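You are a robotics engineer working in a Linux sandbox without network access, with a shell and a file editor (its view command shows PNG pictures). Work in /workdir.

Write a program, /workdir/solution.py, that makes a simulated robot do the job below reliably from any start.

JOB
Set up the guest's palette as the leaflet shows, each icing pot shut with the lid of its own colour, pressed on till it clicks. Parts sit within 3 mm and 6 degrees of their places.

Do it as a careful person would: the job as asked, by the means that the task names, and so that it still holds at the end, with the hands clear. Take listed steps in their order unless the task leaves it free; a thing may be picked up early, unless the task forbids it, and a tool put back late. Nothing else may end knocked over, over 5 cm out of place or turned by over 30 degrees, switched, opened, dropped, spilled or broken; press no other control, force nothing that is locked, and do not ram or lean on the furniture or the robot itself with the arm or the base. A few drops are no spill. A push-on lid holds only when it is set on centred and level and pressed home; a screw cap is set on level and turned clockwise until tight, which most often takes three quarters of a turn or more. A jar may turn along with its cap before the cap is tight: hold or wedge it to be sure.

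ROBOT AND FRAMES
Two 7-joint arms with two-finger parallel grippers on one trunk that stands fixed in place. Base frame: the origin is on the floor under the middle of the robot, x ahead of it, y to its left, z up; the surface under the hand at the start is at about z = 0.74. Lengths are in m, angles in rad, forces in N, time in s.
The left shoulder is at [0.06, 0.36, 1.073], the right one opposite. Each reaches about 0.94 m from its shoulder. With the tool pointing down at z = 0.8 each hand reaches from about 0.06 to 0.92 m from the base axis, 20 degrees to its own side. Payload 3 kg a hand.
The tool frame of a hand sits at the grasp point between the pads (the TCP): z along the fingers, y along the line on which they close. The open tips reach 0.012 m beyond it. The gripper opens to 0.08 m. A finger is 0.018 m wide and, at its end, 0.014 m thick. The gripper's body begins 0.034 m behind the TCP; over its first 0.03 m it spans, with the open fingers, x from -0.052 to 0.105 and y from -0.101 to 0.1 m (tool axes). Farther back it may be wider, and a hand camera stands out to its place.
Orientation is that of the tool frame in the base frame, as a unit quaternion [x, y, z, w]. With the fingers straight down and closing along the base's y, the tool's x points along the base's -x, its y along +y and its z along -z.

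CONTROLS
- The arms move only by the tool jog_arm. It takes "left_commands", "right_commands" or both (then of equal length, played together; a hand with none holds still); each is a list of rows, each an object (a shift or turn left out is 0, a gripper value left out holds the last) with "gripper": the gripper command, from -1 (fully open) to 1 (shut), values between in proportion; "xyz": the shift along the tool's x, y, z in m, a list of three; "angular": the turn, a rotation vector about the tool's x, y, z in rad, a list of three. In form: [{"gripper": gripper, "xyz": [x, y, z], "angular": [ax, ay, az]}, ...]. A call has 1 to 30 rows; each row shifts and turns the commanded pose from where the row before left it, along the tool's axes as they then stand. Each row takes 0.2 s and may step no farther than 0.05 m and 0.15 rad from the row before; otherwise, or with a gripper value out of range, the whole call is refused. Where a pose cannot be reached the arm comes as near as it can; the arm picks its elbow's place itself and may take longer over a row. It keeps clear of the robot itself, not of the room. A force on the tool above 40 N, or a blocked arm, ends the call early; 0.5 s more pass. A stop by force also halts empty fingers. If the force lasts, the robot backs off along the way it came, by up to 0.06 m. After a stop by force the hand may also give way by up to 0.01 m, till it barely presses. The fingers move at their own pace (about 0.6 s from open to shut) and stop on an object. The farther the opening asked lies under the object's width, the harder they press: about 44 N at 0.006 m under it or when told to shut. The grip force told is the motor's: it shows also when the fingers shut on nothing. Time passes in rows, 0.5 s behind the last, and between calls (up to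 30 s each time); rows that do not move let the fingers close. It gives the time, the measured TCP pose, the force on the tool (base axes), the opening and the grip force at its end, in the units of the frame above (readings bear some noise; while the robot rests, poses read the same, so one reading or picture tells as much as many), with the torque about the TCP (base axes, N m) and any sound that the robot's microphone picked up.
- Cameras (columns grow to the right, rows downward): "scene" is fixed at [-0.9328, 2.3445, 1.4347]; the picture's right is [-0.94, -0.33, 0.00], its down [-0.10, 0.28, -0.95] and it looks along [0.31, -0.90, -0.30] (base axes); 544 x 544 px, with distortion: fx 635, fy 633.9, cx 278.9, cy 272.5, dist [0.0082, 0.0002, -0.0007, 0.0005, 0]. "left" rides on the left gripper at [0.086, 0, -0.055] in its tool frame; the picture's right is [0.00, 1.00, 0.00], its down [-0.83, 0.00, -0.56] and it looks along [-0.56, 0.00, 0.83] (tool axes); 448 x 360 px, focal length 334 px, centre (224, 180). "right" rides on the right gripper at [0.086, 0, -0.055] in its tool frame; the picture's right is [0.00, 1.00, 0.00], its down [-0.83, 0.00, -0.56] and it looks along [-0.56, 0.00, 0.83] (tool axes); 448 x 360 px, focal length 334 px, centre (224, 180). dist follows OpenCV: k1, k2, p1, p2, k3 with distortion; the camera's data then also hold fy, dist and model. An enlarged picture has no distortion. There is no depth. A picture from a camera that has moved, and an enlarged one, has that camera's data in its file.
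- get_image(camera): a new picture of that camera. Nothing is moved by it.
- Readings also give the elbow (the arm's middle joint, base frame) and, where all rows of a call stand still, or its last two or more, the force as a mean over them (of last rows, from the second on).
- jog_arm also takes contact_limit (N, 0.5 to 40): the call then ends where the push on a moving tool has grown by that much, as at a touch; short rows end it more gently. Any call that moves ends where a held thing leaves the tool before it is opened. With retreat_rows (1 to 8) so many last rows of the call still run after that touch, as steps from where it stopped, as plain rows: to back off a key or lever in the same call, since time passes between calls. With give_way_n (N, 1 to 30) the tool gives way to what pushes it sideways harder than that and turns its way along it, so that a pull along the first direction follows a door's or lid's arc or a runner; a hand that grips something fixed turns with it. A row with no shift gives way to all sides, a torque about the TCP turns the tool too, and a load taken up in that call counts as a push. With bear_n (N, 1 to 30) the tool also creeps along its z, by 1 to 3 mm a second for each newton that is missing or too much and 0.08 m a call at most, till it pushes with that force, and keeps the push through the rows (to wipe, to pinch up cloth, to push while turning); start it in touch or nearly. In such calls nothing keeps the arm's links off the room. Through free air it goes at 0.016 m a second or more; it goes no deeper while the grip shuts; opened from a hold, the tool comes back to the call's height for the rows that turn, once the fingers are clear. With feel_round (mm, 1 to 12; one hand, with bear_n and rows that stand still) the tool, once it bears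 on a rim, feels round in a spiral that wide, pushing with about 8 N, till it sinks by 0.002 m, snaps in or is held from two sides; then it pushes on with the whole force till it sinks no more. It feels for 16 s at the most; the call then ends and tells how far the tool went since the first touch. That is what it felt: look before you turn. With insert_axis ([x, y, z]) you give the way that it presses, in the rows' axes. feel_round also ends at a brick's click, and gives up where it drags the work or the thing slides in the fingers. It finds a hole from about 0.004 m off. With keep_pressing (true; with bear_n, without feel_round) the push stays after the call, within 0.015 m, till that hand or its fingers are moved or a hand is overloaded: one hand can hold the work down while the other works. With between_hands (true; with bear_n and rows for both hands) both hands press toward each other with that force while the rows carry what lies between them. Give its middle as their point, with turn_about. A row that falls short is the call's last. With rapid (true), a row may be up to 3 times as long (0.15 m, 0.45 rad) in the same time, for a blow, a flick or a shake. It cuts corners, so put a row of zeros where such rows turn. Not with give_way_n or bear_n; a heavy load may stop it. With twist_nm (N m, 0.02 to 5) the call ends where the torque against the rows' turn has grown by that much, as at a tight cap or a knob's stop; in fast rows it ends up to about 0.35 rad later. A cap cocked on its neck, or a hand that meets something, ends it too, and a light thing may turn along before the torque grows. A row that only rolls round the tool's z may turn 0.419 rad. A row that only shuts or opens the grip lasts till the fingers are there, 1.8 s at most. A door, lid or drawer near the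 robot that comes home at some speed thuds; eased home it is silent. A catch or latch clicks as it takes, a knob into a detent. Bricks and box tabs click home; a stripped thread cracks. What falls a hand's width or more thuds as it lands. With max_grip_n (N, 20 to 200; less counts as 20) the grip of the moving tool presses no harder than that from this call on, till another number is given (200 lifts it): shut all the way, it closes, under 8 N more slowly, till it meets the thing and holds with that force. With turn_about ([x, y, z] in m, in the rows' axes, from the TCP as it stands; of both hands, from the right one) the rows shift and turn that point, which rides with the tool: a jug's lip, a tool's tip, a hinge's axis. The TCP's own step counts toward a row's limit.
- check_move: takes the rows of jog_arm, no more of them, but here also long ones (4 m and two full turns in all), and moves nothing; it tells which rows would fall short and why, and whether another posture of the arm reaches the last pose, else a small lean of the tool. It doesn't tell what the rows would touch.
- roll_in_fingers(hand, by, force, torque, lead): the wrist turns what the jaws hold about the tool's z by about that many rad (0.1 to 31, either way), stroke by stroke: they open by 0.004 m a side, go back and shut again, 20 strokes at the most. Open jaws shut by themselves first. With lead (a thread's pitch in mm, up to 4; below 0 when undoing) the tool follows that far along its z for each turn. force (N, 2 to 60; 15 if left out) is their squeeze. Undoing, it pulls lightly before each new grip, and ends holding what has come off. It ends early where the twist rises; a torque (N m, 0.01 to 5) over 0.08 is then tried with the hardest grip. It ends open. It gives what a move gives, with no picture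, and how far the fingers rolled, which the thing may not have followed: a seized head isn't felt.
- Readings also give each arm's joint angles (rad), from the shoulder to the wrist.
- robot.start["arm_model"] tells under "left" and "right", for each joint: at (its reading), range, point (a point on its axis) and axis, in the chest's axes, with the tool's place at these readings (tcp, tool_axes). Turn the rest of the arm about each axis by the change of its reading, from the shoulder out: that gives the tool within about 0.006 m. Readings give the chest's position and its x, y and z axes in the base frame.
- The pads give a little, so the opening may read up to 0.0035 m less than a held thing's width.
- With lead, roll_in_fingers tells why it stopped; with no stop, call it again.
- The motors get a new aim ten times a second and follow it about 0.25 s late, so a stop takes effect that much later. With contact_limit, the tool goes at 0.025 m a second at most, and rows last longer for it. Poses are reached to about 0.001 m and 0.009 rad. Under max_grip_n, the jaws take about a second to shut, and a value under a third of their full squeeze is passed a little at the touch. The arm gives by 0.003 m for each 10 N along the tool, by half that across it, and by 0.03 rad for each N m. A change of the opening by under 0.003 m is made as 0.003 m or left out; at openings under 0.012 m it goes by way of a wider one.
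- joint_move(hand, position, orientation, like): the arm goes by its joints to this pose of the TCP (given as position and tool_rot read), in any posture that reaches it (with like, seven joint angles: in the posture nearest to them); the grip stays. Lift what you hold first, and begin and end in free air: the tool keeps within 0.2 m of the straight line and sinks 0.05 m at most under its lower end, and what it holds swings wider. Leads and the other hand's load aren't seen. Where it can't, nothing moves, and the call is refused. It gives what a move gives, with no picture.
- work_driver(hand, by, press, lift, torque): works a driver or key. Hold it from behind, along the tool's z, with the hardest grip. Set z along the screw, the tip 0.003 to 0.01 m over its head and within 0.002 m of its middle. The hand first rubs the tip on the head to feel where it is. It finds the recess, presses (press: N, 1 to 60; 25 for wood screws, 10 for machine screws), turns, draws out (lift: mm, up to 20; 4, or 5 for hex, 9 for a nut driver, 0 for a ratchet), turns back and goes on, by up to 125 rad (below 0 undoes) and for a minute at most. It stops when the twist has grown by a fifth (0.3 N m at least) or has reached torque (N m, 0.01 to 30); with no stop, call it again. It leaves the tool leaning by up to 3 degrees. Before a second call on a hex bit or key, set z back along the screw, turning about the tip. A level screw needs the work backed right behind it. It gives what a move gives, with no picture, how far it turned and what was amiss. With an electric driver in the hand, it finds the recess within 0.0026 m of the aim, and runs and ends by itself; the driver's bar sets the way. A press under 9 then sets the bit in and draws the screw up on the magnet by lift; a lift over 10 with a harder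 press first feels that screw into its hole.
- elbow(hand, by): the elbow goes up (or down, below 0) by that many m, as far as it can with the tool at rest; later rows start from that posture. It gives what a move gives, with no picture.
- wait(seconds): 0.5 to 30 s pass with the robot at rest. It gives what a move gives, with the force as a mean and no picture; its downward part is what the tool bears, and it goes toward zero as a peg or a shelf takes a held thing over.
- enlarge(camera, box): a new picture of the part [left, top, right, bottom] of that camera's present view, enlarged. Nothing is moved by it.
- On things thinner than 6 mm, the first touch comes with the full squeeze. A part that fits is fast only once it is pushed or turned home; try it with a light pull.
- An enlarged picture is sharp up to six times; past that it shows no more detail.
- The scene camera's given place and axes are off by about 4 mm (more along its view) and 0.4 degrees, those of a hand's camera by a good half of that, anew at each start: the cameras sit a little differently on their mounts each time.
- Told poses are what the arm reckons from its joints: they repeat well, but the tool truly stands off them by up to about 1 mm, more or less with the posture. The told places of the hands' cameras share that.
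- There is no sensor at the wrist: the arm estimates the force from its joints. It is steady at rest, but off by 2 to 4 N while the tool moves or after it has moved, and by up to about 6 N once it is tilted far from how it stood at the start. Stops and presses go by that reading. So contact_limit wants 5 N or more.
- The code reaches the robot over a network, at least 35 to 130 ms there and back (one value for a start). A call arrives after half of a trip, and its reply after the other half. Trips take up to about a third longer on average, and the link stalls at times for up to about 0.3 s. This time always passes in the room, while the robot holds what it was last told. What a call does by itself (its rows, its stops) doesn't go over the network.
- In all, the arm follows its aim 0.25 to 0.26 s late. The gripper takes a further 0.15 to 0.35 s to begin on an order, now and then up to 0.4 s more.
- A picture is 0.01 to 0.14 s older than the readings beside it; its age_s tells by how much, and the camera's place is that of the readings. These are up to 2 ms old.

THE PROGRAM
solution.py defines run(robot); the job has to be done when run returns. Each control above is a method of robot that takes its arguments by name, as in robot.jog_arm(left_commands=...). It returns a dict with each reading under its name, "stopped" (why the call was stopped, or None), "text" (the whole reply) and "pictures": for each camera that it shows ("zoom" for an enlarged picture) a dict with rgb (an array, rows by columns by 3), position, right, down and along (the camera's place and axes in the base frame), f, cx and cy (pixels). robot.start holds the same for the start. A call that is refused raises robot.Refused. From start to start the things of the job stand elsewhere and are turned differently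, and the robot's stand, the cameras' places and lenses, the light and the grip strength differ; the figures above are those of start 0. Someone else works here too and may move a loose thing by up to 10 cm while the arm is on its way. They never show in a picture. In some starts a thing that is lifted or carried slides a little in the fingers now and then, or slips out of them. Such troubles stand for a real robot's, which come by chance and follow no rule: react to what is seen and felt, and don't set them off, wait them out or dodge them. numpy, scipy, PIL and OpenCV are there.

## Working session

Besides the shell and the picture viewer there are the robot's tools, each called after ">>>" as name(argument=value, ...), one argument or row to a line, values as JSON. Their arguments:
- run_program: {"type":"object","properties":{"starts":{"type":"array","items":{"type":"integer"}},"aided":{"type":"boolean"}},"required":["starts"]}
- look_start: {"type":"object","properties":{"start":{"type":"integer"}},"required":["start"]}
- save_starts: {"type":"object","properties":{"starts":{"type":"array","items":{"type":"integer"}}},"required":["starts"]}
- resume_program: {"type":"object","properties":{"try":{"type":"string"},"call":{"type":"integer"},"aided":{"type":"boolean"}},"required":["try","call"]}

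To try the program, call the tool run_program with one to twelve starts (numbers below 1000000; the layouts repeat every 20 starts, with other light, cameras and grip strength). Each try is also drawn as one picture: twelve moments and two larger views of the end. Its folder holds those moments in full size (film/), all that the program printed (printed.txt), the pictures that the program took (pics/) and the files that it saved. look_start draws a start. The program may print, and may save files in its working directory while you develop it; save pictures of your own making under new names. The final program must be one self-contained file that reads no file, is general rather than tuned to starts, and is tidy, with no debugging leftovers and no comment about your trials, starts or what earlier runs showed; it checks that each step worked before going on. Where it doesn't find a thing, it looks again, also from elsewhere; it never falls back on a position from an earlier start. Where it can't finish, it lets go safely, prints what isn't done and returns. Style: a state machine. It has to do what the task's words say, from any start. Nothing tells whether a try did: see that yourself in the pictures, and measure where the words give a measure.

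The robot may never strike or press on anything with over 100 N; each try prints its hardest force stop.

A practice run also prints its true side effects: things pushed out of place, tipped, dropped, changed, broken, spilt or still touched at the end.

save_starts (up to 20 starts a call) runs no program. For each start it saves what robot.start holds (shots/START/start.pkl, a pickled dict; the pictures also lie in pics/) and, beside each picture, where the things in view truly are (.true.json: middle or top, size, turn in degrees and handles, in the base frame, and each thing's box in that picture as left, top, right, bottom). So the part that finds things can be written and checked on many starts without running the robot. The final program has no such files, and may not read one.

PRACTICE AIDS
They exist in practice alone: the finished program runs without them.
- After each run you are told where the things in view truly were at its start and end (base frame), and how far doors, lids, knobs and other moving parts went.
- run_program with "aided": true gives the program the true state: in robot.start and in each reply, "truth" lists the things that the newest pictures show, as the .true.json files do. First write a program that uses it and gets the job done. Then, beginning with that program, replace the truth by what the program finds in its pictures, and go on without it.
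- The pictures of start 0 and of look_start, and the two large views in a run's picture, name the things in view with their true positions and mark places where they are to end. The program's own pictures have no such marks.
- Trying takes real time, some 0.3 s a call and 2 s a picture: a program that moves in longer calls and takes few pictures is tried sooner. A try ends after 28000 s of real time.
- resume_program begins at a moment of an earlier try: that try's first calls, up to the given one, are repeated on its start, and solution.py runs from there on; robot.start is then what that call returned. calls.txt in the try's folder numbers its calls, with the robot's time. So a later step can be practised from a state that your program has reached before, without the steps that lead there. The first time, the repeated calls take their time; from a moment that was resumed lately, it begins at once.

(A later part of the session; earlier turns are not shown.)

```bash
cd /workdir && cat src/c_find.py src/d_stereo.py src/e_scene.py; cat tail.py; cat tail_drop.py; cat t_any.py; cat ed.py lg.sh
```

```text
# ---------------------------------------------------------------- finding things

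WORK_CORNER, WORK_SIZE = np.array([0.15, -0.8]), np.array([0.95, 1.5])     # the part of the table that is searched
CLOSE_WINDOWS = (2 * MM, MM, 0.7 * MM)


def shifts(reach, step):
    """Level shifts up to the reach, as changes of a pose."""
    steps = np.arange(-reach, reach + step / 2, step)
    return grid(steps, steps, [0], [0], [0], [0])


def spot_palette(palette, views, columns=()):
    """Looks for the palette's outline all over the table, at every turn; gives its pose or None."""
    cell, half = 4 * MM, 45
    shape = tuple((WORK_SIZE / cell).astype(int))
    votes, counts = np.zeros(shape, np.float32), np.zeros(shape, np.float32)
    for view in views:
        wood, seen = view.from_above(view.unlike("wood") < 0.45, WORK_CORNER, cell, shape, TABLE + BOARD)
        votes += (2 * wood - 1) * seen
        counts += seen
    votes /= np.maximum(counts, 1)
    best = (-np.inf, None)
    for yaw in np.radians(np.arange(0, 360, 4)):
        def drawn(knots):
            corners = (np.array(knots) * MM @ turn_z(yaw)[:2, :2].T / cell + half)[:, ::-1]
            return cv2.fillPoly(np.zeros((2 * half + 1,) * 2, np.float32), [np.rint(corners).astype(np.int32)], 1)
        board = drawn(OUTLINE) - drawn(THUMB_HOLE)
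        scores = cv2.filter2D(votes, -1, 2 * board - cv2.dilate(board, np.ones((11, 11))))
        if scores.max() > best[0]:
            place = WORK_CORNER + cell * np.array(np.unravel_index(scores.argmax(), shape))
            best = (scores.max(), Pose([*place, TABLE], turn_z(yaw)))
    steps = np.arange(-8, 9, 2) * MM
    pose = search(palette, best[1], views, grid(steps, steps, [0], [0], [0], np.arange(-4, 5) * 0.02), 3 * MM, columns)
    pose = fit(palette, pose, views, (0.02, 0.02, 0, 0, 0, 0.1), (5 * MM, 3 * MM), columns)
    share, count = support(palette, pose, views, columns, 3 * MM)
    return pose if share > 0.55 and count > 100 else None


def blob_places(part, view, z):
    """Where patches of the part's colour and about its size would stand."""
    mask = cv2.morphologyEx((view.unlike(part.colour) < 0.42).astype(np.uint8), cv2.MORPH_OPEN, np.ones((3, 3)))
    _, _, boxes, middles = cv2.connectedComponentsWithStats(mask)
    level = z + {"pot": 26 * MM, "lid": 8 * MM, "brush": 58 * MM}[part.kind]
    places = view.on_level(middles[1:], level)
    areas = boxes[1:, cv2.CC_STAT_AREA] * (length(places - view.camera.p) / view.f / MM) ** 2
    least, most = (60, 1600) if part.kind == "brush" else (500, 5000)
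    inside = np.all((places[:, :2] > WORK_CORNER) & (places[:, :2] < WORK_CORNER + WORK_SIZE), 1)
    return [place[:2] for place in places[(areas > least) & (areas < most) & inside]]


def hole_pattern(angle):
    """A shaker's top at a cell a mm: six dark holes, with zero mean and unit length."""
    cells = grid(np.arange(-12, 13), np.arange(-12, 13)) @ [1, 1j]
    holes = 8 * np.exp(1j * (angle + np.arange(6) * np.pi / 3))
    pattern = -np.exp(-np.abs(cells[:, None] - holes) ** 2 / 4).sum(1)
    disc = np.abs(cells) < 12.3
    return unit((pattern - pattern[disc].mean()) * disc).reshape(25, 25).astype(np.float32)


def cap_likeness(shaker, view, corner, shape, z):
    """How much each mm of a level map looks like the middle of the shaker's cap, up to 1."""
    light, seen = view.from_above(view.light, corner, MM, shape, z + shaker.height)
    disc = (hole_pattern(0) != 0).astype(np.float32)
    mean = cv2.filter2D(light, -1, disc / disc.sum())
    energy = cv2.filter2D(light ** 2, -1, disc) - disc.sum() * mean ** 2
    sign, plausible = (1, mean > 45) if shaker.colour == "white" else (-1, mean < 40)
    match = np.max([cv2.filter2D(light, -1, sign * hole_pattern(a)) for a in np.radians(np.arange(0, 60, 10))], 0)
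    whole = cv2.erode(seen.astype(np.uint8), disc.astype(np.uint8)) > 0
    return match / np.sqrt(np.maximum(energy, 0) + disc.sum()) * plausible * whole


def cap_places(shaker, view, z):
    corners = view.on_level(grid([0, view.size[0]], [0, view.size[1]]), z + shaker.height)[:, :2]
    low = np.maximum(corners.min(0), WORK_CORNER)
    shape = tuple(((np.minimum(corners.max(0), WORK_CORNER + WORK_SIZE) - low) / MM).astype(int))
    if min(shape) < 30:
        return []
    likeness = cap_likeness(shaker, view, low, shape, z)
    return list(low + MM * np.argwhere((likeness > 0.6) & (likeness == ndimage.maximum_filter(likeness, 21))))


def check_cap(shaker, place, z, views, columns, reach):
    half = int(reach / MM) + 14
    corner, places, scores = np.array(place) - half * MM, [], []
    for view in views:
        top = np.r_[place, z + shaker.height] + grid([-0.01, 0.01], [-0.01, 0.01], [0])
        if view.shows(top, columns).all():
            likeness = cap_likeness(shaker, view, corner, (2 * half + 1,) * 2, z)[13:-13, 13:-13]
            scores.append(likeness.max())
            if likeness.max() > 0.55:
                peak = np.maximum(likeness - 0.8 * likeness.max(), 0)
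                places.append(corner + MM * (np.array(ndimage.center_of_mass(peak)) + 13))
    if not places:
        return None, 0.0
    place = np.median(places, 0)
    agreeing = np.sum(length(np.array(places) - place) < 3 * MM)
    return (Pose([*place, z]), agreeing) if agreeing >= 0.6 * len(scores) else (None, 0.0)


def check_standing(part, place, z, views, columns, reach):
    """Fits the part upright on the level z, within reach of the place; gives its pose or None, and the evidence."""
    if part.kind == "shaker":
        return check_cap(part, place, z, views, columns, reach)
    pose = search(part, Pose([*place, z]), views, shifts(reach, 2 * MM), 2 * MM, columns)
    lean = 0.02 if part.kind == "brush" else 0
    pose = fit(part, pose, views, (0.02, 0.02, 0, lean, lean, 0), (2.5 * MM, 1.5 * MM, MM), columns)
    share, count = support(part, pose, views, columns)
    return (pose, share * count) if share > 0.6 and count >= 25 else (None, 0.0)


def spot_standing(part, z, views, columns):
    """Looks for the part in all that the views show; gives its best pose or None."""
    places = []
    for view in views:
        for place in (cap_places(part, view, z) if part.kind == "shaker" else blob_places(part, view, z)):
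            if all(length(place - known) > 8 * MM for known in places):
                places.append(place)
    reach = {"shaker": 4 * MM, "brush": 20 * MM}.get(part.kind, 12 * MM)
    checked = [check_standing(part, place, z, views, columns, reach) for place in places]
    return max(checked, key=lambda result: result[1], default=(None, 0.0))[0]


def lumps(part, views, around, known):
    """The middles of the lumps in space that look like the part in all views, and are none of the known things."""
    cell, shape = 3 * MM, (170, 170)
    corner, levels = around[:2] - cell * shape[0] / 2, TABLE + cell * np.arange(1, 24)
    votes, counts = np.zeros((2, *shape, len(levels)))
    for view in views:
        patches = view.patches(part.colour)
        for level, z in enumerate(levels):
            laid, seen = view.from_above(patches, corner, cell, shape, z)
            votes[..., level] += laid * seen
            counts[..., level] += seen
    solid = ndimage.uniform_filter(votes / np.maximum(counts, 2), 1 if part.kind == "brush" else 3) > 0.75
    points = np.argwhere(solid) * cell + [*corner, levels[0]]
    solid[solid] = gap_to_columns(points, known) > 2 * MM
    labels, count = ndimage.label(solid)
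    sizes = np.bincount(labels.ravel(), minlength=2)[1:]
    largest = [label for label in np.argsort(-sizes)[:4] + 1 if sizes[label - 1] >= 50]
    return [np.array(middle) * cell + [*corner, levels[0]] for middle in ndimage.center_of_mass(solid, labels, largest)]


def pose_along(part, heart, axis):
    """The pose that puts the part's heart at that point and its axis that way, with its y level."""
    axes = turn_z(np.arctan2(axis[1], axis[0])) @ turn([0.0, np.arccos(np.clip(axis[2], -1, 1)), 0.0])
    return Pose(heart - part.heart * axes[:, 2], axes)


def fit_freely(part, pose, views, columns, reach):
    windows = (reach, (reach + MM) / 2, 1.5 * MM, MM)
    return fit(part, pose, views, (0.02, 0.02, 0.02, 0.3, 0.3, 0), windows, columns)


def evidence(part, pose, views, columns):
    """How much the views speak for the part in that pose: above 0 if they show it."""
    share, count = support(part, pose, views, columns)
    return (share - 0.55) * np.sqrt(count) if count >= 40 else -1.0


def pose_near(part, heart, views, columns):
    """The pose in which the part, lying any way round that point, fits the views best, and the evidence."""
    count = 400 if part.kind == "brush" else 150
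    z, angle = np.linspace(1, -1, count), 2.39996 * np.arange(count)
    axes = np.c_[np.sqrt(1 - z * z) * np.cos(angle), np.sqrt(1 - z * z) * np.sin(angle), z]
    steps = np.arange(-2, 3) * 3.5 * MM
    changes, guesses = grid(steps, steps, steps, [0], [0], [0]), []
    for axis in axes:
        pose = pose_along(part, heart, axis)
        scores = rate_changes(part, pose, views, changes, 3.5 * MM, columns)
        guesses.append((scores.max(), pose.nudged(changes[scores.argmax()])))
    guesses.sort(key=lambda guess: -guess[0])
    poses = [fit_freely(part, pose, views, columns, 4 * MM) for _, pose in guesses[:10]]
    pose = max(poses, key=lambda pose: evidence(part, pose, views, columns))
    if part.is_reversed(pose, views):
        pose = fit_freely(part, part.reversed(pose), views, columns, 3 * MM)
    return pose, evidence(part, pose, views, columns)


def identify(part, heart, views, columns, levels):
    """The part's pose from close views, or None. If it may stand upright on one of the levels, it does."""
    pose, weight = pose_near(part, heart, views, columns)
    for z in levels:
        upright = fit(part, Pose([*pose.apply(UP * part.heart)[:2], z]), views, (0.02, 0.02, 0, 0, 0, 0),
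                      (4 * MM, *CLOSE_WINDOWS), columns)
        bonus = 0.7 * (pose.lean > 0)
        if evidence(part, upright, views, columns) + bonus > weight and pose.lean < 0.4:
            pose, weight = upright, evidence(part, upright, views, columns)
    return pose if weight > 2 else None


def raised_points(views):
    """Points above the table that the first view and all the others, taken close by, agree on."""
    def box(image):
        return cv2.blur(image, (7, 7))

    def standard(image):
        mean = box(image)
        return mean, np.sqrt(np.maximum(box(image * image) - mean * mean, 0))

    def usable(view):
        pixels = grid(np.arange(0, view.size[1], 4), np.arange(0, view.size[0], 4))[:, ::-1]
        ahead = view.camera.apply(np.c_[(pixels - view.middle) / view.f, np.ones(len(pixels))] * 0.3)
        free = view.shows(ahead).reshape(-1, len(range(0, view.size[0], 4))).astype(np.uint8)
        return cv2.resize(cv2.erode(free, np.ones((3, 3))), tuple(view.size), interpolation=cv2.INTER_NEAREST)

    first, size = views[0], tuple(views[0].size)
    mean, contrast = standard(first.light)
    corners = (grid([0.3, 0.7], [0.3, 0.7]) * first.size).astype(np.float32)
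    drop = first.camera.p[2] - TABLE
    levels = first.camera.p[2] - 1 / np.linspace(1 / (drop + 0.85), 1 / (drop - 0.29), 150)
    scores = np.ones((len(levels), *first.light.shape), np.float32)
    for other in views[1:]:
        free = usable(other)
        for score, z in zip(scores, levels):
            warp = cv2.getPerspectiveTransform(other.project(first.on_level(corners, z)).astype(np.float32), corners)
            light = cv2.warpPerspective(other.light, warp, size)
            its_mean, its_contrast = standard(light)
            match = (box(light * first.light) - mean * its_mean) / (contrast * its_contrast + 0.5)
            np.minimum(score, match * cv2.warpPerspective(free, warp, size, flags=cv2.INTER_NEAREST), out=score)
    best, top = scores.argmax(0), scores.max(0)
    scores[np.abs(np.arange(len(levels))[:, None, None] - best) <= 3] = -1
    good = (top > 0.85) & (1 - scores.max(0) > 2 * (1 - top)) & (contrast > 2) & (usable(first) > 0)
    good &= (levels[best] > TABLE + 15 * MM) & (best < len(levels) - 1)
    patches = np.where(good, best + 1, 0).astype(np.int16)
    cv2.filterSpeckles(patches, 0, 25, 1)
    rows, cols = np.nonzero(patches)
    return first.on_level(np.c_[cols, rows], levels[best[rows, cols], None])


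# ---------------------------------------------------------------- what is known of the table

class Scene:
    """The palette, the parts, the brush block, and whatever else stands up from the table."""

    LID_HOME = 25.8 * MM        # the height of a shut lid's lower edge on its pot
    BLOCK_FLOOR, BLOCK_TOP, BLOCK_PITCH = 4 * MM, 33 * MM, 52 * MM

    def __init__(self):
        self.palette = Palette()
        self.parts = {step: make_part(*step) for step in STEPS}
        self.mat = None                 # the middle of the mat, where the palette stands at first
        self.block, self.blade_yaw = [], 0.0
        self.clutter = cKDTree(np.zeros((0, 3)))

    def seat(self, part):
        """Where the part is to end."""
        return self.palette.well(part.colour).shifted(UP * self.LID_HOME * (part.kind == "lid"))

    def seat_top(self, part):
        """The height at which the part's foot enters its seat."""
        return TABLE + (BOARD + Pot.height if part.kind == "lid" else WELLS[part.colour][3] * MM)

    def floor(self, part):
        """The level on which the part stands before it is taken."""
        return TABLE + self.BLOCK_FLOOR * (part.kind == "brush")

    def levels(self, part):
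        """The levels on which the part may stand."""
        return sorted({TABLE, TABLE + BOARD, self.seat(part).p[2]})

    def stands(self, part):
        """Whether the part stands so that it can be taken in the usual way."""
        return part.pose.lean < 0.1 and (part.kind != "lid" or part.pose.p[2] < TABLE + MM)

    def set_palette(self, pose):
        """Moves the palette along with all that sits in it."""
        self.palette.pose = pose
        if self.mat is None:
            self.mat = pose.p
        for part in self.parts.values():
            if part.seated:
                part.pose = self.seat(part)

    def set_seated(self, part, seated):
        part.seated = seated
        self.palette.filled = {each.colour for each in self.parts.values() if each.seated}
        self.set_palette(self.palette.pose)

    def note_block(self):
        """Places the block under the brushes; the flat one's blade lies along their line."""
        flat, round_ = self.parts["brush", "red"], self.parts["brush", "blue"]
        standing = [brush for brush in (flat, round_) if brush.pose and not brush.holder and not brush.seated
                    and brush.pose.lean < 0.2]
        holes = [brush.pose.apply(UP * brush.sunk)[:2] for brush in standing]
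        if len(holes) == 2:
            across = holes[0] - holes[1]
            if abs(length(across) - self.BLOCK_PITCH) < 6 * MM:
                self.blade_yaw = np.arctan2(across[1], across[0])
            self.block = [(*hole, 38 * MM, TABLE, TABLE + self.BLOCK_TOP) for hole in holes]
        elif holes and all(length(holes[0] - column[:2]) > 10 * MM for column in self.block):
            self.block = [(*holes[0], 38 * MM + self.BLOCK_PITCH, TABLE, TABLE + self.BLOCK_TOP)]
        if flat in standing:
            flat.pose = flat.pose @ Pose(R=turn_z(self.blade_yaw - flat.pose.yaw))

    def part_columns(self, *but):
        return [column for part in self.parts.values() if part.pose and part not in but for column in part.columns()]

    def columns(self, *but):
        return self.part_columns(*but) + self.palette.columns() + self.block

    def occluders(self, thing):
        """What may hide the edges of the thing."""
        return self.part_columns(thing) if thing.kind in ("palette", "brush") else self.columns(thing)

    def set_clutter(self, points):
        """Keeps, as solid down to the table, the clumps of points that belong to no known thing."""
        cell = 8 * MM
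        points = points[np.all((points[:, :2] > WORK_CORNER) & (points[:, :2] < WORK_CORNER + WORK_SIZE), 1)]
        points = points[gap_to_columns(points, self.columns()) > 14 * MM]
        cells = np.rint((points - [*WORK_CORNER, TABLE]) / cell).astype(int)
        filled = np.zeros(cells.max(0, initial=0) + 1, bool)
        filled[tuple(cells.T)] = True
        clumps, count = ndimage.label(ndimage.binary_dilation(filled, iterations=2))
        real = [label for label in range(1, count + 1)
                if np.sum(filled & (clumps == label)) >= 25 and (clumps[..., :8] == label).any()]
        solid = np.maximum.accumulate((filled & np.isin(clumps, real))[..., ::-1], 2)[..., ::-1]
        self.clutter = cKDTree(np.argwhere(solid) * cell + [*WORK_CORNER, TABLE])

    def in_clutter(self, point):
        return self.clutter.query(point)[0] < 15 * MM

    def forget_clutter(self, part):
        """Takes the part out of the clutter, among which it was counted if it wasn't known."""
        points = self.clutter.data
        self.clutter = cKDTree(points[gap_to_columns(points, part.columns()) > 14 * MM])

    def height_over_floor(self, points):
        return points[..., 2] - TABLE - BOARD * (self.palette.gap(points) < 2 * MM)

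    def gap(self, points, *but):
        """How far each point is from the nearest obstacle, up to 5 cm."""
        clutter = self.clutter.query(points, distance_upper_bound=54 * MM)[0] - 4 * MM
        return np.minimum(np.minimum(clutter, gap_to_columns(points, self.columns(*but))), 50 * MM)


def gap_to_columns(points, columns):
    gaps = np.full(points.shape[:-1], np.inf)
    for x, y, radius, _, top in columns:
        side, above = np.hypot(points[..., 0] - x, points[..., 1] - y) - radius, points[..., 2] - top
        outside = np.hypot(np.maximum(side, 0), np.maximum(above, 0))
        gaps = np.minimum(gaps, np.where(outside > 0, outside, np.maximum(side, above)))
    return gaps




# ================= development tail =================
import time as _t, traceback as _tb, pickle as _pk
_LOG=open('log.txt','w'); _JL=open('joints.txt','w',buffering=1); _T0=_t.time()
def log(*a): _LOG.write(' '.join(str(x) for x in a)+'\n'); _LOG.flush()
_print=print
def print(*a):
    log('PRINT',*a)
    if 'is in place' not in str(a[0]): _print(*a)
def mm(v): return np.round(np.array(v,float)*1000,1).tolist()
class Spy:
    def __init__(s,robot): s._r=robot; s.start=robot.start; s.Refused=robot.Refused; s.n=0; s.truth=robot.start.get('truth'); s.clock=0
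    def __getattr__(s,name):
        def call(**kw):
            s.n+=1
            try: r=getattr(s._r,name)(**kw)
            except s.Refused as e: log('  REFUSED',s.n,name,str(e)[:200]); raise
            s.clock=r.get('clock',s.clock)
            if r.get('truth') and name=='get_image': s.truth=r['truth']
            if r.get('stopped'): log('  STOP',s.n,name,{k:v for k,v in kw.items() if 'commands' not in k},r['stopped'],[r.get(k+'_contact_force') for k in ('left','right') if k+'_commands' in kw])
            if name!='check_move' and 'out of reach' in r.get('text',''): log('  SHORT',s.n,[l for l in r['text'].split('\n') if 'out of reach' in l][0][:200])
            if name in('jog_arm','joint_move'):
                sd=kw.get('hand') or ('left' if 'left_commands' in kw else 'right'); _JL.write(f"{s.n} {name} {sd} {r[sd+'_position']} {r[sd+'_joint angles']}\n")
            if r.get('heard'): log('  HEARD',s.n,r['heard'])
            if name=='check_move' and 'every row is in reach' not in r['text']: log('  CHECK',r['text'][:300].replace('\n',' '))
            return r
        return call
_J=None; _VIEWS={}
def _true(part,near):
    T=_J.robot.truth
    if not T: return None
    T=T['things'] if isinstance(T,dict) else T
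    nm={'pot':'icing pot','lid':'pot lid','shaker':'sprinkle shaker','palette':'welled palette'}.get(part.kind) or ('flat brush' if part.colour=='red' else 'round brush')
    c=[t for t in T if t['name']==nm]
    return min(c,key=lambda t:length(np.array(t['centre'])-near)) if c else None
def _cmp(part,pose):
    c=pose.apply(UP*(part.height/2 if part.kind!='palette' else .017)); t=_true(part,c)
    return '' if t is None else f"err {mm(c-t['centre'])} tilt {np.degrees(pose.lean):.1f}/{t['tilt']}"
def _wrap_state(name):
    f=getattr(Job,name)
    def g(self):
        log(f"[{self.robot.n} {self.robot.clock:.0f}s {_t.time()-_T0:.0f}r] {name} {self.part} {self.hand.side if self.hand else ''}")
        r=f(self)
        if name=='plan' and r is State.APPROACH:
            p=self.chosen; log(f"  plan {p.hand.side} cost {p.cost:.2f} tilt {np.degrees(tilt_of(p.grip.hold)):.0f} yaw {np.degrees(p.pick.yaw):.0f} {np.degrees(p.place.yaw):.0f} lean {np.degrees(p.pick.lean):.0f} {np.degrees(p.place.lean):.0f} at {mm(self.part.pose.p)} aside {p.aside and mm(p.place.p)} grip {mm(p.grip.hold.inverse().p)} open {p.grip.opening-p.grip.width:.3f}")
        if name=='search' and self.part.pose: log('  found',mm(self.part.pose.p),_cmp(self.part,self.part.pose))
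        if name=='approach' and r is State.GRASP: log('  seen',_cmp(self.part,self.chosen.pick))
        if name=='survey':
            log('  mounts',[(mm(h.told_mount.p),mm(h.mount.p),mm(turn_vector(h.mount.R@h.told_mount.R.T))) for h in self.hands],'pal',mm(self.scene.palette.pose.p),round(np.degrees(self.scene.palette.pose.yaw),2),'missing',[str(p) for p in self.scene.parts.values() if not p.pose])
            np.save('clutter.npy',self.scene.clutter.data)
            _pk.dump(dict(pal=(self.scene.palette.pose.p,self.scene.palette.pose.R),parts={k:p.pose and (p.pose.p,p.pose.R) for k,p in self.scene.parts.items()}),open('scene.pkl','wb'))
        if name in('insert','press'): log('  left',mm(self.height_left()) if self.part.holder else '','F',self.hand.force.tolist(),'w',self.hand.opening)
        return r
    setattr(Job,name,g)
for _s in State:
    if _s is not State.END: _wrap_state(_s.name.lower())
_look=Hand.look
def _look2(self):
    v=_look(self); v.n=_J.robot.n
    P=lambda p:p and (p.p,p.R)
    _VIEWS[v.n]=dict(side=self.side,opening=self.opening,told=P(self.told_mount),mount=P(self.mount),pose=P(self.pose),aim=P(self.aim),truth=_J.robot.truth,part=_J.part and (_J.part.kind,_J.part.colour),pal=P(_J.scene.palette.pose),
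        parts={k:(P(p.pose),p.holder and p.holder.side,p.seated) for k,p in _J.scene.parts.items()},block=_J.scene.block)
    return v
Hand.look=_look2
_tl=Job.track_load
def _tl2(self,view):
    p=self.part; b=p.pose; ok=_tl(self,view); D=b.inverse()@p.pose; d=D.apply(UP*p.grip_at)-UP*p.grip_at
    log(f"  load#{view.n} {'SLID' if ok else 'kept'} by {mm(d)} {np.degrees(turn_vector(D.R)[1]):.1f}deg kin {_cmp(p,view.tool@b)}",_cmp(p,view.tool@p.pose)); return ok
Job.track_load=_tl2
_fh=Job.note_hold
def _fh2(self,st):
    p=self.part; b=p.pose; _fh(self,st); r=p.pose
    D=b.inverse()@r; log(f"  hold#{self.robot.n} by {mm(D.p)} w {self.hand.opening} f {self.hand.squeeze}",_cmp(p,self.hand.pose@r))
Job.note_hold=_fh2
_tp=Job.track_palette
def _tp2(self,*views):
    view=views[0]
    P=self.scene.palette; a=self.scene.seat(self.part).p if self.part else P.pose.p; ok=_tp(self,*views); b=self.scene.seat(self.part).p if self.part else P.pose.p
    log(f"  pal#{view.n} {ok} seatmove {mm(b-a)[:2]} sup %.2f/%d"%support(P,P.pose,[view],self.scene.occluders(P)),_cmp(P,P.pose), 'miss %s'%mm((view.tool@self.part.pose).p-b) if self.part and self.part.holder else ''); return ok
Job.track_palette=_tp2
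Job.MOST_VISITS=16
def run(robot):
    global _J
    _J=Job(Spy(robot))
    try: _J.run()
    except Exception: log(_tb.format_exc()); _print(_tb.format_exc()[-600:])
    finally: _pk.dump(_VIEWS,open('views.pkl','wb')); log('end',_J.robot.n,_J.robot.clock,_t.time()-_T0)

def run(robot):
    global _J
    J=_J=Job(Spy(robot)); rng=np.random.default_rng(int(abs(robot.start['left_position'][0])*1e4))
    out=[]
    def go(state,until):
        for _ in range(12):
            if state in until: return state
            state=getattr(J,state.name.lower())()
        return state
    try:
        go(State.FIND_PALETTE,[State.NEXT_PART])
        cols=list(rng.permutation(ICINGS))
        for key in [('pot',cols[0]),('shaker','white'),('lid',cols[1]),('shaker','black'),('pot',cols[2]),('lid',cols[3]),('brush','red'),('brush','blue')]:
            part=J.part=J.scene.parts[key]
            if go(State.PLAN,[State.CARRY,State.SEARCH,State.GIVE_UP]) is not State.CARRY: continue
            h=J.hand; f=rng.uniform(.3,1.); p=(1-f)*h.pose.p+f*J.scene.seat(part).p
            yaw=J.chosen.pick_yaw
            R=tool_axes(yaw,rng.uniform(.55,.8)*(part.kind!='brush')+(.3 if part.kind=='lid' else 0))
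            tool=h.within_reach(Pose([*p[:2],h.pose.p[2]],R))
            while clearances(J.scene,[tool],h.opening,part,load=part)[0]<12*MM: tool=tool.shifted(UP*.005)
            if not h.is_empty(): J.travel(tool)
            h.set_opening(.08); part.holder=h.load=None; h.slipped=False; part.pose=None
            place=np.array([*h.pose.p[:2],TABLE]); h.rise(.08)
            wide=J.look_round(place,.45)
            T=[t for v in wide for t in (_VIEWS[v.n]['truth']['things'] if isinstance(_VIEWS[v.n]['truth'],dict) else _VIEWS[v.n]['truth'])]
            nm={'pot':'icing pot','lid':'pot lid','shaker':'sprinkle shaker'}.get(part.kind) or ('flat brush' if part.colour=='red' else 'round brush')
            known=[q.pose.apply(UP*q.height/2) for q in J.scene.parts.values() if q.pose and q.kind==part.kind]+[o['true']['centre'] for o in out if o['true'] and o['key'][0]==part.kind]
            T=[t for t in T if t['name']==nm and all(length(np.array(t['centre'])-k)>.012 for k in known)]
            t=min(T,key=lambda t:length(np.array(t['centre'])-place)) if T else None
            near=J.look_round(np.array(t['centre']),.27) if t else []
            log('DROP',key,mm(place),t)
            _print(key,mm(place)[:2],t and (t['centre'],t['tilt']))
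            out.append(dict(key=key,place=place,true=t,wide=[v.n for v in wide],near=[v.n for v in near]))
            if t: J.scene.block=J.scene.block+[(*t['centre'][:2],.03,TABLE,t['centre'][2]+.025)]
    except Exception: log(_tb.format_exc()); _print(_tb.format_exc()[-600:])
    finally: _pk.dump(_VIEWS,open('views.pkl','wb')); _pk.dump(out,open('drops.pkl','wb'))
from tv import *
import sys,time
class Rb:
    def __init__(s,n): s.start=pickle.load(open(f'shots/{n}/start.pkl','rb'))
for run in sys.argv[1].split(','):
    R,D=drops(run); rb=Rb(int(run[-2:])); hs=[Hand(rb,'left'),Hand(rb,'right')]
    for d in D:
        if len(sys.argv)>2 and d['key'][0] not in sys.argv[2]: continue
        t=d['true']; c=np.array(t['centre']); t0=time.time()
        W=[R.get(n) for n in d['near']]; sc,p=W[0][1:]; near=[w[0] for w in W]; sc.block=sc.block[:2]
        cols=sc.part_columns(p)
        a=np.radians(t['tilt'])
        L=lumps(p,near,c,cols); h=min(L,key=lambda h:length(h-c)) if L else c-UP*.02
        pose=identify(p,h,near,cols,sc.levels(p))
        s=f"{run[-2:]} {p} tilt {t['tilt']}"
        if pose:
            s+=f" err {np.round((pose.apply(UP*p.height/2)-c)*1e3,1)} {np.degrees(pose.lean):.0f} ev {evidence(p,pose,near,cols):.1f} {time.time()-t0:.0f}s"; t0=time.time()
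            p.pose=pose
            P=sorted([q for h in hs for q in plans_for(sc,h,p,not sc.stands(p))],key=lambda q:q.cost)
            if P: q=P[0]; s+=f" | {len(P)} {q.hand.side} {q.cost:.1f} rel {np.degrees(tilt_of(q.grip.hold)):.0f} pick {180-np.degrees((q.pick@q.grip.hold.inverse()).lean):.0f} place {180-np.degrees((q.place@q.grip.hold.inverse()).lean):.0f} lean {np.degrees(q.place.lean):.0f} tcp {np.round(q.grip.hold.inverse().p*1e3)} m {(q.grip.opening-q.grip.width)*1e3:.0f}"
        print(s,f"{time.time()-t0:.0f}s",flush=True)
def sub(f,a,b,n=1):
    s=open(f).read(); assert s.count(a)>=1,(f,a); open(f,'w').write(s.replace(a,b,n))
def between(f,a,b,new):
    s=open(f).read(); i=s.index(a); j=s.index(b,i) if b else len(s); open(f,'w').write(s[:i]+new+s[j:])
A,B,C,D,E,F,G=['src/'+n+'.py' for n in 'a_head b_vision c_find d_stereo e_scene f_hand g_job'.split()]
#!/bin/bash
# lg.sh run pattern [lines] : log from first match of the pattern
awk -v p="$2" -v n=${3:-40} 'f||$0~p{f=1; if(c++<n) print}' runs/$1/log.txt | sed 's/, /,/g' | cut -c1-190
```

```bash
cd /workdir && cat t_find.py | head -40; cat build.py; ls runs | tail -8
```

```text
from tv import *
import sys,time
NAME={'pot':'icing pot','lid':'pot lid','shaker':'sprinkle shaker'}
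for s in map(int,sys.argv[1:]):
    t=time.time(); h,V=survey(s); T=truth(s); P=Palette()
    st=pickle.load(open(f'shots/{s}/start.pkl','rb'))
    p0=spot_palette(P,[View(st['pictures'][k],h[k]) for k in h])
    p=spot_palette(P,V); tp=[t for t in T if t['name']=='welled palette'][0]
    for side in h:
        vs=[v for v in V if v.hand.side==side]
        fit(P,Pose([*tp['centre'][:2],TABLE],turn_z(np.radians(tp['yaw']))),vs,[.0005,.0005,0,0,0,.01],[5e-3,3e-3,1.5e-3,1e-3],mount_spread=[.003]*3+[.005]*3)
    out=f"{s} pal {None if p0 is None else np.round((p0.p-tp['centre'])[:2]*1000)} {np.round((p.p-tp['centre'])[:2]*1000)} {np.degrees(p.yaw)-tp['yaw']:.1f} |"
    for kind,col in STEPS:
        q=make_part(kind,col); z=TABLE+(.004 if kind=='brush' else 0)
        cols=[]
        r=spot_standing(q,z,V,cols)
        if r is None: out+=f' MISSING-{col}-{kind}'; continue
        nm=NAME.get(kind) or ('flat brush' if col=='red' else 'round brush')
        c=r.apply(UP*q.height/2)
        d=min([length(c[:2]-t['centre'][:2]) for t in T if t['name']==nm] or [9])
        sh=support(q,r,V,cols)[0]
        out+=f" {d*1000:.1f}/{sh*100:.0f}" if d<.02 else f" ?/{sh*100:.0f}"
    print(out,'%.0fs'%(time.time()-t),flush=True)
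import glob,sys
src=''.join(open(f).read() for f in sorted(glob.glob('src/*.py')))
open('core.py','w').write(src)
tail=open(sys.argv[1]).read() if len(sys.argv)>1 else ''
open('solution.py' if len(sys.argv)>1 or '--final' in sys.argv else 'core_only.txt','w').write(src+tail)
013_start4
014_start4
015_start4
016_start12
017_start12
017_start13
017_start15
017_start16
```

```bash
cd /workdir && python t_find.py 0 3 7 11 14 18 2>&1 | cut -c1-200; python build.py tail.py && python -c "import solution"
```

```text
0 pal [ 1. -1.] [-1.  2.] -0.0 | 0.5/94 0.2/100 0.9/100 0.6/100 0.7/84 0.8/100 ?/94 0.9/86 1.0/100 0.9/100 0.4/98 0.3/100 0.5/82 0.4/75 1.8/68 1.0/88 11s
3 pal [ 1. -3.] [-2. -1.] 0.1 | 0.8/100 1.2/100 1.1/89 0.9/100 1.3/100 1.8/81 ?/96 0.5/100 1.3/89 0.6/100 1.0/100 1.0/100 0.4/77 0.6/72 1.3/78 0.7/86 9s
7 pal [-4.  2.] [-3.  3.] 0.0 | 0.9/100 0.9/100 0.6/100 0.0/84 0.8/100 1.8/100 ?/88 0.4/99 0.9/100 1.0/100 0.6/100 0.4/100 0.8/86 0.4/74 1.2/78 1.3/90 12s
11 pal [0. 0.] [0. 1.] -0.0 | 0.3/100 0.4/100 0.4/93 0.0/100 1.1/92 1.5/84 ?/100 1.0/100 0.9/94 1.1/99 0.2/97 0.6/91 0.8/86 0.4/54 1.2/80 1.5/86 12s
14 pal [0. 1.] [0. 0.] -0.0 | 1.2/78 1.6/78 1.5/77 1.6/82 2.2/66 1.3/76 ?/98 0.5/75 1.9/79 1.3/84 2.0/83 0.8/95 1.3/71 1.4/59 1.7/75 1.7/87 9s
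18 pal None [ 2. -0.] 0.2 | 1.4/100 1.4/100 1.2/100 0.7/93 0.7/89 0.4/92 ?/100 0.6/100 0.4/78 1.8/83 0.2/100 1.7/100 0.4/73 1.0/58 1.2/77 1.1/87 9s
```

>>> run_program(
  starts=[4,7,12,13],
  aided=true,
)

```text
start 4: the program ran to its end; ended at 540 s after 400 calls; force stops 0; side effects: none; picture: runs/018_start4/film.png
truly, at the start (base frame, m): welled palette middle [0.468, -0.008, 0.757], turned -90.0 degrees; icing pot middle [0.309, 0.113, 0.757], turned 98.0 degrees; icing pot middle [0.415, 0.244, 0.757], turned -142.0 degrees; icing pot middle [0.324, 0.261, 0.757], turned -174.0 degrees; icing pot middle [0.61, 0.262, 0.757], turned -22.0 degrees; icing pot middle [0.301, 0.186, 0.757], turned 115.0 degrees; sprinkle shaker middle [0.486, 0.27, 0.77], turned 116.0 degrees; sprinkle shaker middle [0.62, 0.06, 0.77], turned -103.0 degrees; round brush middle [0.576, -0.214, 0.813], turned -90.0 degrees; flat brush middle [0.576, -0.266, 0.806], turned -90.0 degrees; pot lid middle [0.657, -0.347, 0.745], turned -167.0 degrees; pot lid middle [0.671, -0.271, 0.745], turned -112.0 degrees; pot lid middle [0.381, -0.32, 0.745], turned -103.0 degrees; pot lid middle [0.427, -0.219, 0.745], turned -164.0 degrees; pot lid middle [0.501, -0.226, 0.745], turned -84.0 degrees; brush block middle [0.576, -0.24, 0.756], turned -90.0 degrees
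truly, at the end (base frame, m): welled palette middle [0.469, -0.006, 0.757], turned -90.0 degrees; icing pot middle [0.55, -0.032, 0.76], turned 98.0 degrees; icing pot middle [0.527, -0.092, 0.76], turned -44.0 degrees; icing pot middle [0.477, -0.126, 0.76], turned -142.0 degrees; icing pot middle [0.42, -0.104, 0.76], turned 148.0 degrees; icing pot middle [0.387, 0.015, 0.76], turned 114.0 degrees; sprinkle shaker middle [0.486, -0.045, 0.773], turned 116.0 degrees; sprinkle shaker middle [0.439, -0.02, 0.773], turned -134.0 degrees; round brush middle [0.406, 0.072, 0.812], turned -90.0 degrees; flat brush middle [0.436, 0.111, 0.806], turned -90.0 degrees; pot lid middle [0.55, -0.032, 0.775], turned -152.0 degrees; pot lid middle [0.527, -0.092, 0.775], turned -105.0 degrees; pot lid middle [0.477, -0.126, 0.775], turned -75.0 degrees; pot lid middle [0.42, -0.104, 0.775], turned -134.0 degrees; pot lid middle [0.391, -0.048, 0.775], turned -141.0 degrees; pot lid middle [0.387, 0.015, 0.775], turned -14.0 degrees
The palette is set up.

start 7: the program ran to its end; ended at 646 s after 455 calls; force stops 0; side effects: none; picture: runs/018_start7/film.png
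truly, at the start (base frame, m): welled palette middle [0.62, -0.145, 0.757], turned -90.0 degrees; icing pot middle [0.638, 0.096, 0.757], turned -141.0 degrees; icing pot middle [0.474, 0.049, 0.757], turned 80.0 degrees; icing pot middle [0.553, 0.067, 0.757], turned -96.0 degrees; icing pot middle [0.431, 0.129, 0.757], turned -71.0 degrees; icing pot middle [0.538, 0.138, 0.757], turned -36.0 degrees; icing pot middle [0.782, 0.001, 0.757], turned 44.0 degrees; sprinkle shaker middle [0.622, 0.166, 0.77], turned 160.0 degrees; sprinkle shaker middle [0.825, 0.119, 0.77], turned 130.0 degrees; round brush middle [0.733, -0.348, 0.813], turned -98.0 degrees; flat brush middle [0.726, -0.4, 0.806], turned -98.0 degrees; pot lid middle [0.493, -0.444, 0.745], turned 77.0 degrees; pot lid middle [0.87, -0.451, 0.745], turned 75.0 degrees; pot lid middle [0.458, -0.234, 0.745], turned 150.0 degrees; pot lid middle [0.498, -0.354, 0.745], turned 49.0 degrees; pot lid middle [0.448, -0.071, 0.745], turned -133.0 degrees
truly, at the end (base frame, m): welled palette middle [0.62, -0.143, 0.757], turned -90.0 degrees; icing pot middle [0.701, -0.169, 0.76], turned -148.0 degrees; icing pot middle [0.679, -0.229, 0.76], turned 80.0 degrees; icing pot middle [0.629, -0.263, 0.76], turned -95.0 degrees; icing pot middle [0.572, -0.24, 0.76], turned -94.0 degrees; icing pot middle [0.537, -0.122, 0.76], turned 46.0 degrees; sprinkle shaker middle [0.637, -0.183, 0.773], turned 112.0 degrees; pot lid middle [0.701, -0.169, 0.775], turned 85.0 degrees; pot lid middle [0.679, -0.229, 0.775], turned 75.0 degrees; pot lid middle [0.629, -0.263, 0.775], turned 152.0 degrees; pot lid middle [0.572, -0.24, 0.775], turned 26.0 degrees; roof biscuit middle [0.475, -0.611, 0.744], turned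 -88.0 degrees
The teal pot is not between the fingers as it should be.
The black shaker has slipped out of the fingers.
The palette is set up.

start 12: the program ran to its end; ended at 584 s after 420 calls; force stops 0; side effects: none; picture: runs/018_start12/film.png
truly, at the start (base frame, m): welled palette middle [0.488, 0.008, 0.757], turned -87.0 degrees; icing pot middle [0.316, 0.224, 0.757], turned 5.0 degrees; icing pot middle [0.303, 0.023, 0.757], turned 114.0 degrees; icing pot middle [0.576, 0.212, 0.757], turned 72.0 degrees; icing pot middle [0.315, 0.12, 0.757], turned -72.0 degrees; icing pot middle [0.503, 0.237, 0.757], turned 32.0 degrees; icing pot middle [0.427, 0.271, 0.757], turned 148.0 degrees; sprinkle shaker middle [0.357, 0.299, 0.77], turned 75.0 degrees; sprinkle shaker middle [0.576, 0.28, 0.77], turned -10.0 degrees; round brush middle [0.567, -0.211, 0.813], turned -104.0 degrees; flat brush middle [0.554, -0.262, 0.806], turned -104.0 degrees; pot lid middle [0.354, -0.274, 0.745], turned 83.0 degrees; pot lid middle [0.353, -0.341, 0.745], turned -87.0 degrees; pot lid middle [0.428, -0.211, 0.745], turned 94.0 degrees; pot lid middle [0.439, -0.348, 0.745], turned -98.0 degrees; gable biscuit middle [0.571, -0.46, 0.807], turned -90.0 degrees
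truly, at the end (base frame, m): welled palette middle [0.489, 0.01, 0.757], turned -87.0 degrees; icing pot middle [0.571, -0.012, 0.76], turned 0.0 degrees; icing pot middle [0.552, -0.072, 0.76], turned 110.0 degrees; icing pot middle [0.504, -0.109, 0.76], turned 67.0 degrees; icing pot middle [0.446, -0.09, 0.76], turned -70.0 degrees; icing pot middle [0.414, -0.037, 0.76], turned 35.0 degrees; sprinkle shaker middle [0.508, -0.028, 0.773], turned 70.0 degrees; sprinkle shaker middle [0.46, -0.005, 0.773], turned 0.0 degrees; round brush middle [0.422, 0.084, 0.812], turned -100.0 degrees; flat brush middle [0.45, 0.125, 0.806], turned -87.0 degrees; pot lid middle [0.571, -0.012, 0.775], turned 86.0 degrees; pot lid middle [0.552, -0.072, 0.775], turned -92.0 degrees; pot lid middle [0.504, -0.109, 0.775], turned 75.0 degrees; pot lid middle [0.446, -0.09, 0.775], turned 56.0 degrees; pot lid middle [0.414, -0.037, 0.775], turned -12.0 degrees; pot lid middle [0.406, 0.026, 0.775], turned -161.0 degrees
The palette is set up.

start 13: the program ran to its end; ended at 633 s after 472 calls; force stops 0; side effects: none; picture: runs/018_start13/film.png
truly, at the start (base frame, m): welled palette middle [0.47, -0.095, 0.757], turned -90.0 degrees; icing pot middle [0.375, 0.132, 0.757], turned -82.0 degrees; icing pot middle [0.685, 0.179, 0.757], turned 42.0 degrees; icing pot middle [0.538, 0.102, 0.757], turned -84.0 degrees; icing pot middle [0.298, 0.094, 0.757], turned -62.0 degrees; icing pot middle [0.657, -0.084, 0.757], turned 89.0 degrees; icing pot middle [0.272, -0.115, 0.757], turned 143.0 degrees; sprinkle shaker middle [0.658, 0.062, 0.77], turned 109.0 degrees; sprinkle shaker middle [0.477, 0.135, 0.77], turned -128.0 degrees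; round brush middle [0.616, -0.298, 0.813], turned -101.0 degrees; flat brush middle [0.607, -0.35, 0.806], turned -101.0 degrees; pot lid middle [0.31, -0.298, 0.745], turned -56.0 degrees; pot lid middle [0.31, -0.21, 0.745], turned -115.0 degrees; pot lid middle [0.3, -0.382, 0.745], turned -111.0 degrees; pot lid middle [0.504, -0.378, 0.745], turned 114.0 degrees; pot lid middle [0.386, -0.291, 0.745], turned 13.0 degrees
truly, at the end (base frame, m): welled palette middle [0.471, -0.095, 0.757], turned -90.0 degrees; icing pot middle [0.551, -0.122, 0.76], turned -82.0 degrees; icing pot middle [0.529, -0.181, 0.76], turned 11.0 degrees; icing pot middle [0.478, -0.216, 0.76], turned -77.0 degrees; icing pot middle [0.422, -0.194, 0.76], turned -62.0 degrees; icing pot middle [0.393, -0.139, 0.76], turned 74.0 degrees; icing pot middle [0.388, -0.075, 0.76], turned 144.0 degrees; sprinkle shaker middle [0.488, -0.135, 0.773], turned 87.0 degrees; sprinkle shaker middle [0.441, -0.109, 0.773], turned -173.0 degrees; round brush middle [0.408, -0.018, 0.812], turned -94.0 degrees; flat brush middle [0.438, 0.022, 0.806], turned -89.0 degrees; pot lid middle [0.551, -0.122, 0.775], turned -56.0 degrees; pot lid middle [0.529, -0.181, 0.775], turned -104.0 degrees; pot lid middle [0.478, -0.216, 0.775], turned -102.0 degrees; pot lid middle [0.422, -0.194, 0.775], turned 91.0 degrees; pot lid middle [0.393, -0.139, 0.775], turned 55.0 degrees
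The orange lid has slipped out of the fingers.
The palette is set up.
```

```bash
cd /workdir && ./lg.sh 018_start7 "plan teal pot" 40; echo ....; ./lg.sh 018_start7 "slipped" 30; echo; grep -c . runs/018_*/log.txt; grep -h -E "SHORT|REFUSED|STOP|CHECK|missed|SLID" runs/018_*/log.txt | cut -c1-170 | head -30; tail -qn1 runs/018_*/log.txt
```

```text
[113 156s 219r] plan teal pot right
  plan right cost 7.05 tilt -12 yaw 38 38 lean 0 0 at [781.2,1.0,740.0] aside False grip [-0.0,0.0,29.0] open 0.013
[114 156s 220r] approach teal pot right
  seen err [-1.1,-0.0,0.0] tilt 0.0/0
[116 160s 224r] grasp teal pot right
PRINT The teal pot is not between the fingers as it should be.
[121 168s 230r] search teal pot right
  pal#125 True seatmove [0.2,-0.1] sup 0.73/317 err [-0.5,-0.0,0.0] tilt 0.0/0 
  found [771.7,-52.3,740.0] err [-0.3,0.7,0.0] tilt 0.0/0
[139 196s 266r] plan teal pot right
  plan right cost 4.14 tilt 0 yaw 38 37 lean 0 0 at [771.7,-52.3,740.0] aside False grip [0.0,0.0,29.0] open 0.013
[140 196s 269r] approach teal pot right
  seen err [-0.2,0.7,0.0] tilt 0.0/0
[142 204s 274r] grasp teal pot right
  hold#146 by [-0.5,0.2,0.0] w 0.0387 f 23.8 err [-1.2,-0.0,-0.0] tilt 0.2/0
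[147 209s 280r] carry teal pot right
[148 212s 283r] aim teal pot right
  load#149 kept by [0.0,0.0,0.0] 0.0deg kin err [-0.9,-0.2,1.0] tilt 0.2/0 err [-0.9,-0.2,1.0] tilt 0.2/0
  pal#149 True seatmove [0.5,0.7] sup 0.92/154 err [-0.1,0.7,0.0] tilt 0.0/0 miss [-0.4,-1.3,52.5]
[151 216s 292r] insert teal pot right
  left 0.6 F [-1.7,-1.5,5.2] w 0.0387
[152 218s 295r] release teal pot right
[154 221s 298r] verify teal pot right
  pal#155 True seatmove [0.2,0.3] sup 0.81/236 err [0.1,-0.1,0.0] tilt 0.0/0 
PRINT The teal pot is in place.
[155 221s 298r] next_part teal pot right
[155 221s 298r] plan orange pot right
  plan right cost 3.34 tilt 0 yaw 53 52 lean 0 0 at [537.0,137.8,740.0] aside False grip [0.0,0.0,29.0] open 0.013
[156 221s 299r] approach orange pot right
  seen err [-0.7,-0.0,0.0] tilt 0.0/0
[158 225s 302r] grasp orange pot right
  hold#162 by [-0.2,0.1,0.0] w 0.039 f 23.6 err [-0.5,-0.4,-0.0] tilt 0.1/0
[163 230s 309r] carry orange pot right
[164 233s 312r] aim orange pot right
  load#165 kept by [0.0,0.0,0.0] 0.0deg kin err [-0.5,0.1,0.7] tilt 0.1/0 err [-0.5,0.1,0.7] tilt 0.1/0
  pal#165 True seatmove [-0.3,0.7] sup 0.84/139 err [-0.2,0.7,0.0] tilt 0.0/0 miss [0.2,-0.5,52.2]
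[167 237s 318r] insert orange pot right
  STOP 168 jog_arm {'contact_limit': 7} stopped in row 8 (right hand): the force on the tool changed by as much as was asked; the commanded pose now lies on the row's line,as far along as th
  left 0.2 F [-1.5,-0.9,1.9] w 0.039
[168 239s 321r] release orange pot right
....
PRINT The black shaker has slipped out of the fingers.
[365 481s 657r] search black shaker right
  pal#371 True seatmove [2.0,-1.2] sup 0.61/122 err [2.3,-1.5,0.0] tilt 0.0/0 
  found [622.0,164.9,740.0] err [0.0,-1.1,0.0] tilt 0.0/0
[385 524s 705r] plan black shaker left
  plan right cost 1.96 tilt 0 yaw 45 -7 lean 0 0 at [622.0,164.9,740.0] aside False grip [0.0,0.0,52.0] open 0.013
[388 532s 710r] approach black shaker right
  seen err [-0.6,-0.0,0.0] tilt 0.0/0
[391 541s 716r] grasp black shaker right
  hold#395 by [0.8,0.6,0.0] w 0.0302 f 24.3 err [-0.0,0.6,-0.0] tilt 0.1/0
[396 546s 721r] carry black shaker right
[397 550s 724r] aim black shaker right
  load#398 kept by [0.0,0.0,0.0] 0.0deg kin err [0.9,0.7,0.2] tilt 0.3/0 err [0.9,0.7,0.2] tilt 0.3/0
  pal#398 True seatmove [-2.4,1.5] sup 0.85/110 err [0.0,0.1,0.0] tilt 0.0/0 miss [2.7,-1.6,54.7]
[400 554s 731r] insert black shaker right
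  left -0.1 F [-1.3,0.0,2.7] w 0.0302
[401 557s 735r] release black shaker right
[403 559s 738r] verify black shaker right
  pal#404 True seatmove [-0.7,0.2] sup 0.84/116 err [-0.6,0.3,0.0] tilt 0.0/0 
PRINT The black shaker is in place.
[404 559s 739r] next_part black shaker right
[404 559s 739r] plan red brush right
  plan right cost 2.28 tilt 0 yaw -99 90 lean 0 0 at [724.1,-399.4,744.0] aside False grip [0.0,0.0,98.0] open 0.018
[405 559s 739r] approach red brush right
  seen err [-0.1,0.8,0.5] tilt 0.0/0
[410 568s 748r] grasp red brush right
[414 574s 754r] carry red brush right
[416 583s 767r] aim red brush right
  load#417 kept by [-0.0,0.0,0.0] 0.5deg kin err [-0.9,-0.2,-0.3] tilt 0.3/0 err [-1.0,-0.5,-0.3] tilt 0.7/0
  pal#417 True seatmove [0.1,-0.3] sup 0.88/131 err [-0.7,-0.1,0.0] tilt 0.0/0 miss [-0.1,0.1,54.7]

runs/018_start12/log.txt:292
runs/018_start13/log.txt:329
runs/018_start4/log.txt:288
runs/018_start7/log.txt:309
[239 331s 461r] missed purple lid right
  STOP 129 jog_arm {'contact_limit': 7} stopped in row 8 (left hand): the force on the tool changed by as much as was asked; the commanded pose now lies on the row's line
  STOP 200 jog_arm {} stopped in row 3 (right hand): the held thing left the tool; the commanded pose is now the measured one [[2.0, -0.3, 0.8]]
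[312 422s 562r] missed pink lid left
[323 433s 584r] missed pink lid left
[334 444s 603r] missed pink lid left
[344 454s 620r] missed pink lid left
  STOP 419 jog_arm {'contact_limit': 7} stopped in row 10 (right hand): the force on the tool changed by as much as was asked; the commanded pose now lies on the row's li
  STOP 79 jog_arm {'contact_limit': 7} stopped in row 8 (right hand): the force on the tool changed by as much as was asked; the commanded pose now lies on the row's line
  STOP 95 jog_arm {'contact_limit': 7} stopped in row 8 (right hand): the force on the tool changed by as much as was asked; the commanded pose now lies on the row's line
  STOP 127 jog_arm {'contact_limit': 7} stopped in row 8 (right hand): the force on the tool changed by as much as was asked; the commanded pose now lies on the row's lin
  STOP 168 jog_arm {'contact_limit': 7} stopped in row 8 (right hand): the force on the tool changed by as much as was asked; the commanded pose now lies on the row's lin
  STOP 184 jog_arm {'contact_limit': 7} stopped in row 8 (right hand): the force on the tool changed by as much as was asked; the commanded pose now lies on the row's lin
  STOP 364 jog_arm {} stopped in row 2 (right hand): the held thing left the tool; the commanded pose is now the measured one [[-1.7, 0.8, 1.2]]
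end 420 584.3 786.9535393714905
end 472 633.3 834.9705774784088
end 400 540.4 734.8497838973999
end 455 645.8 843.0889625549316
```

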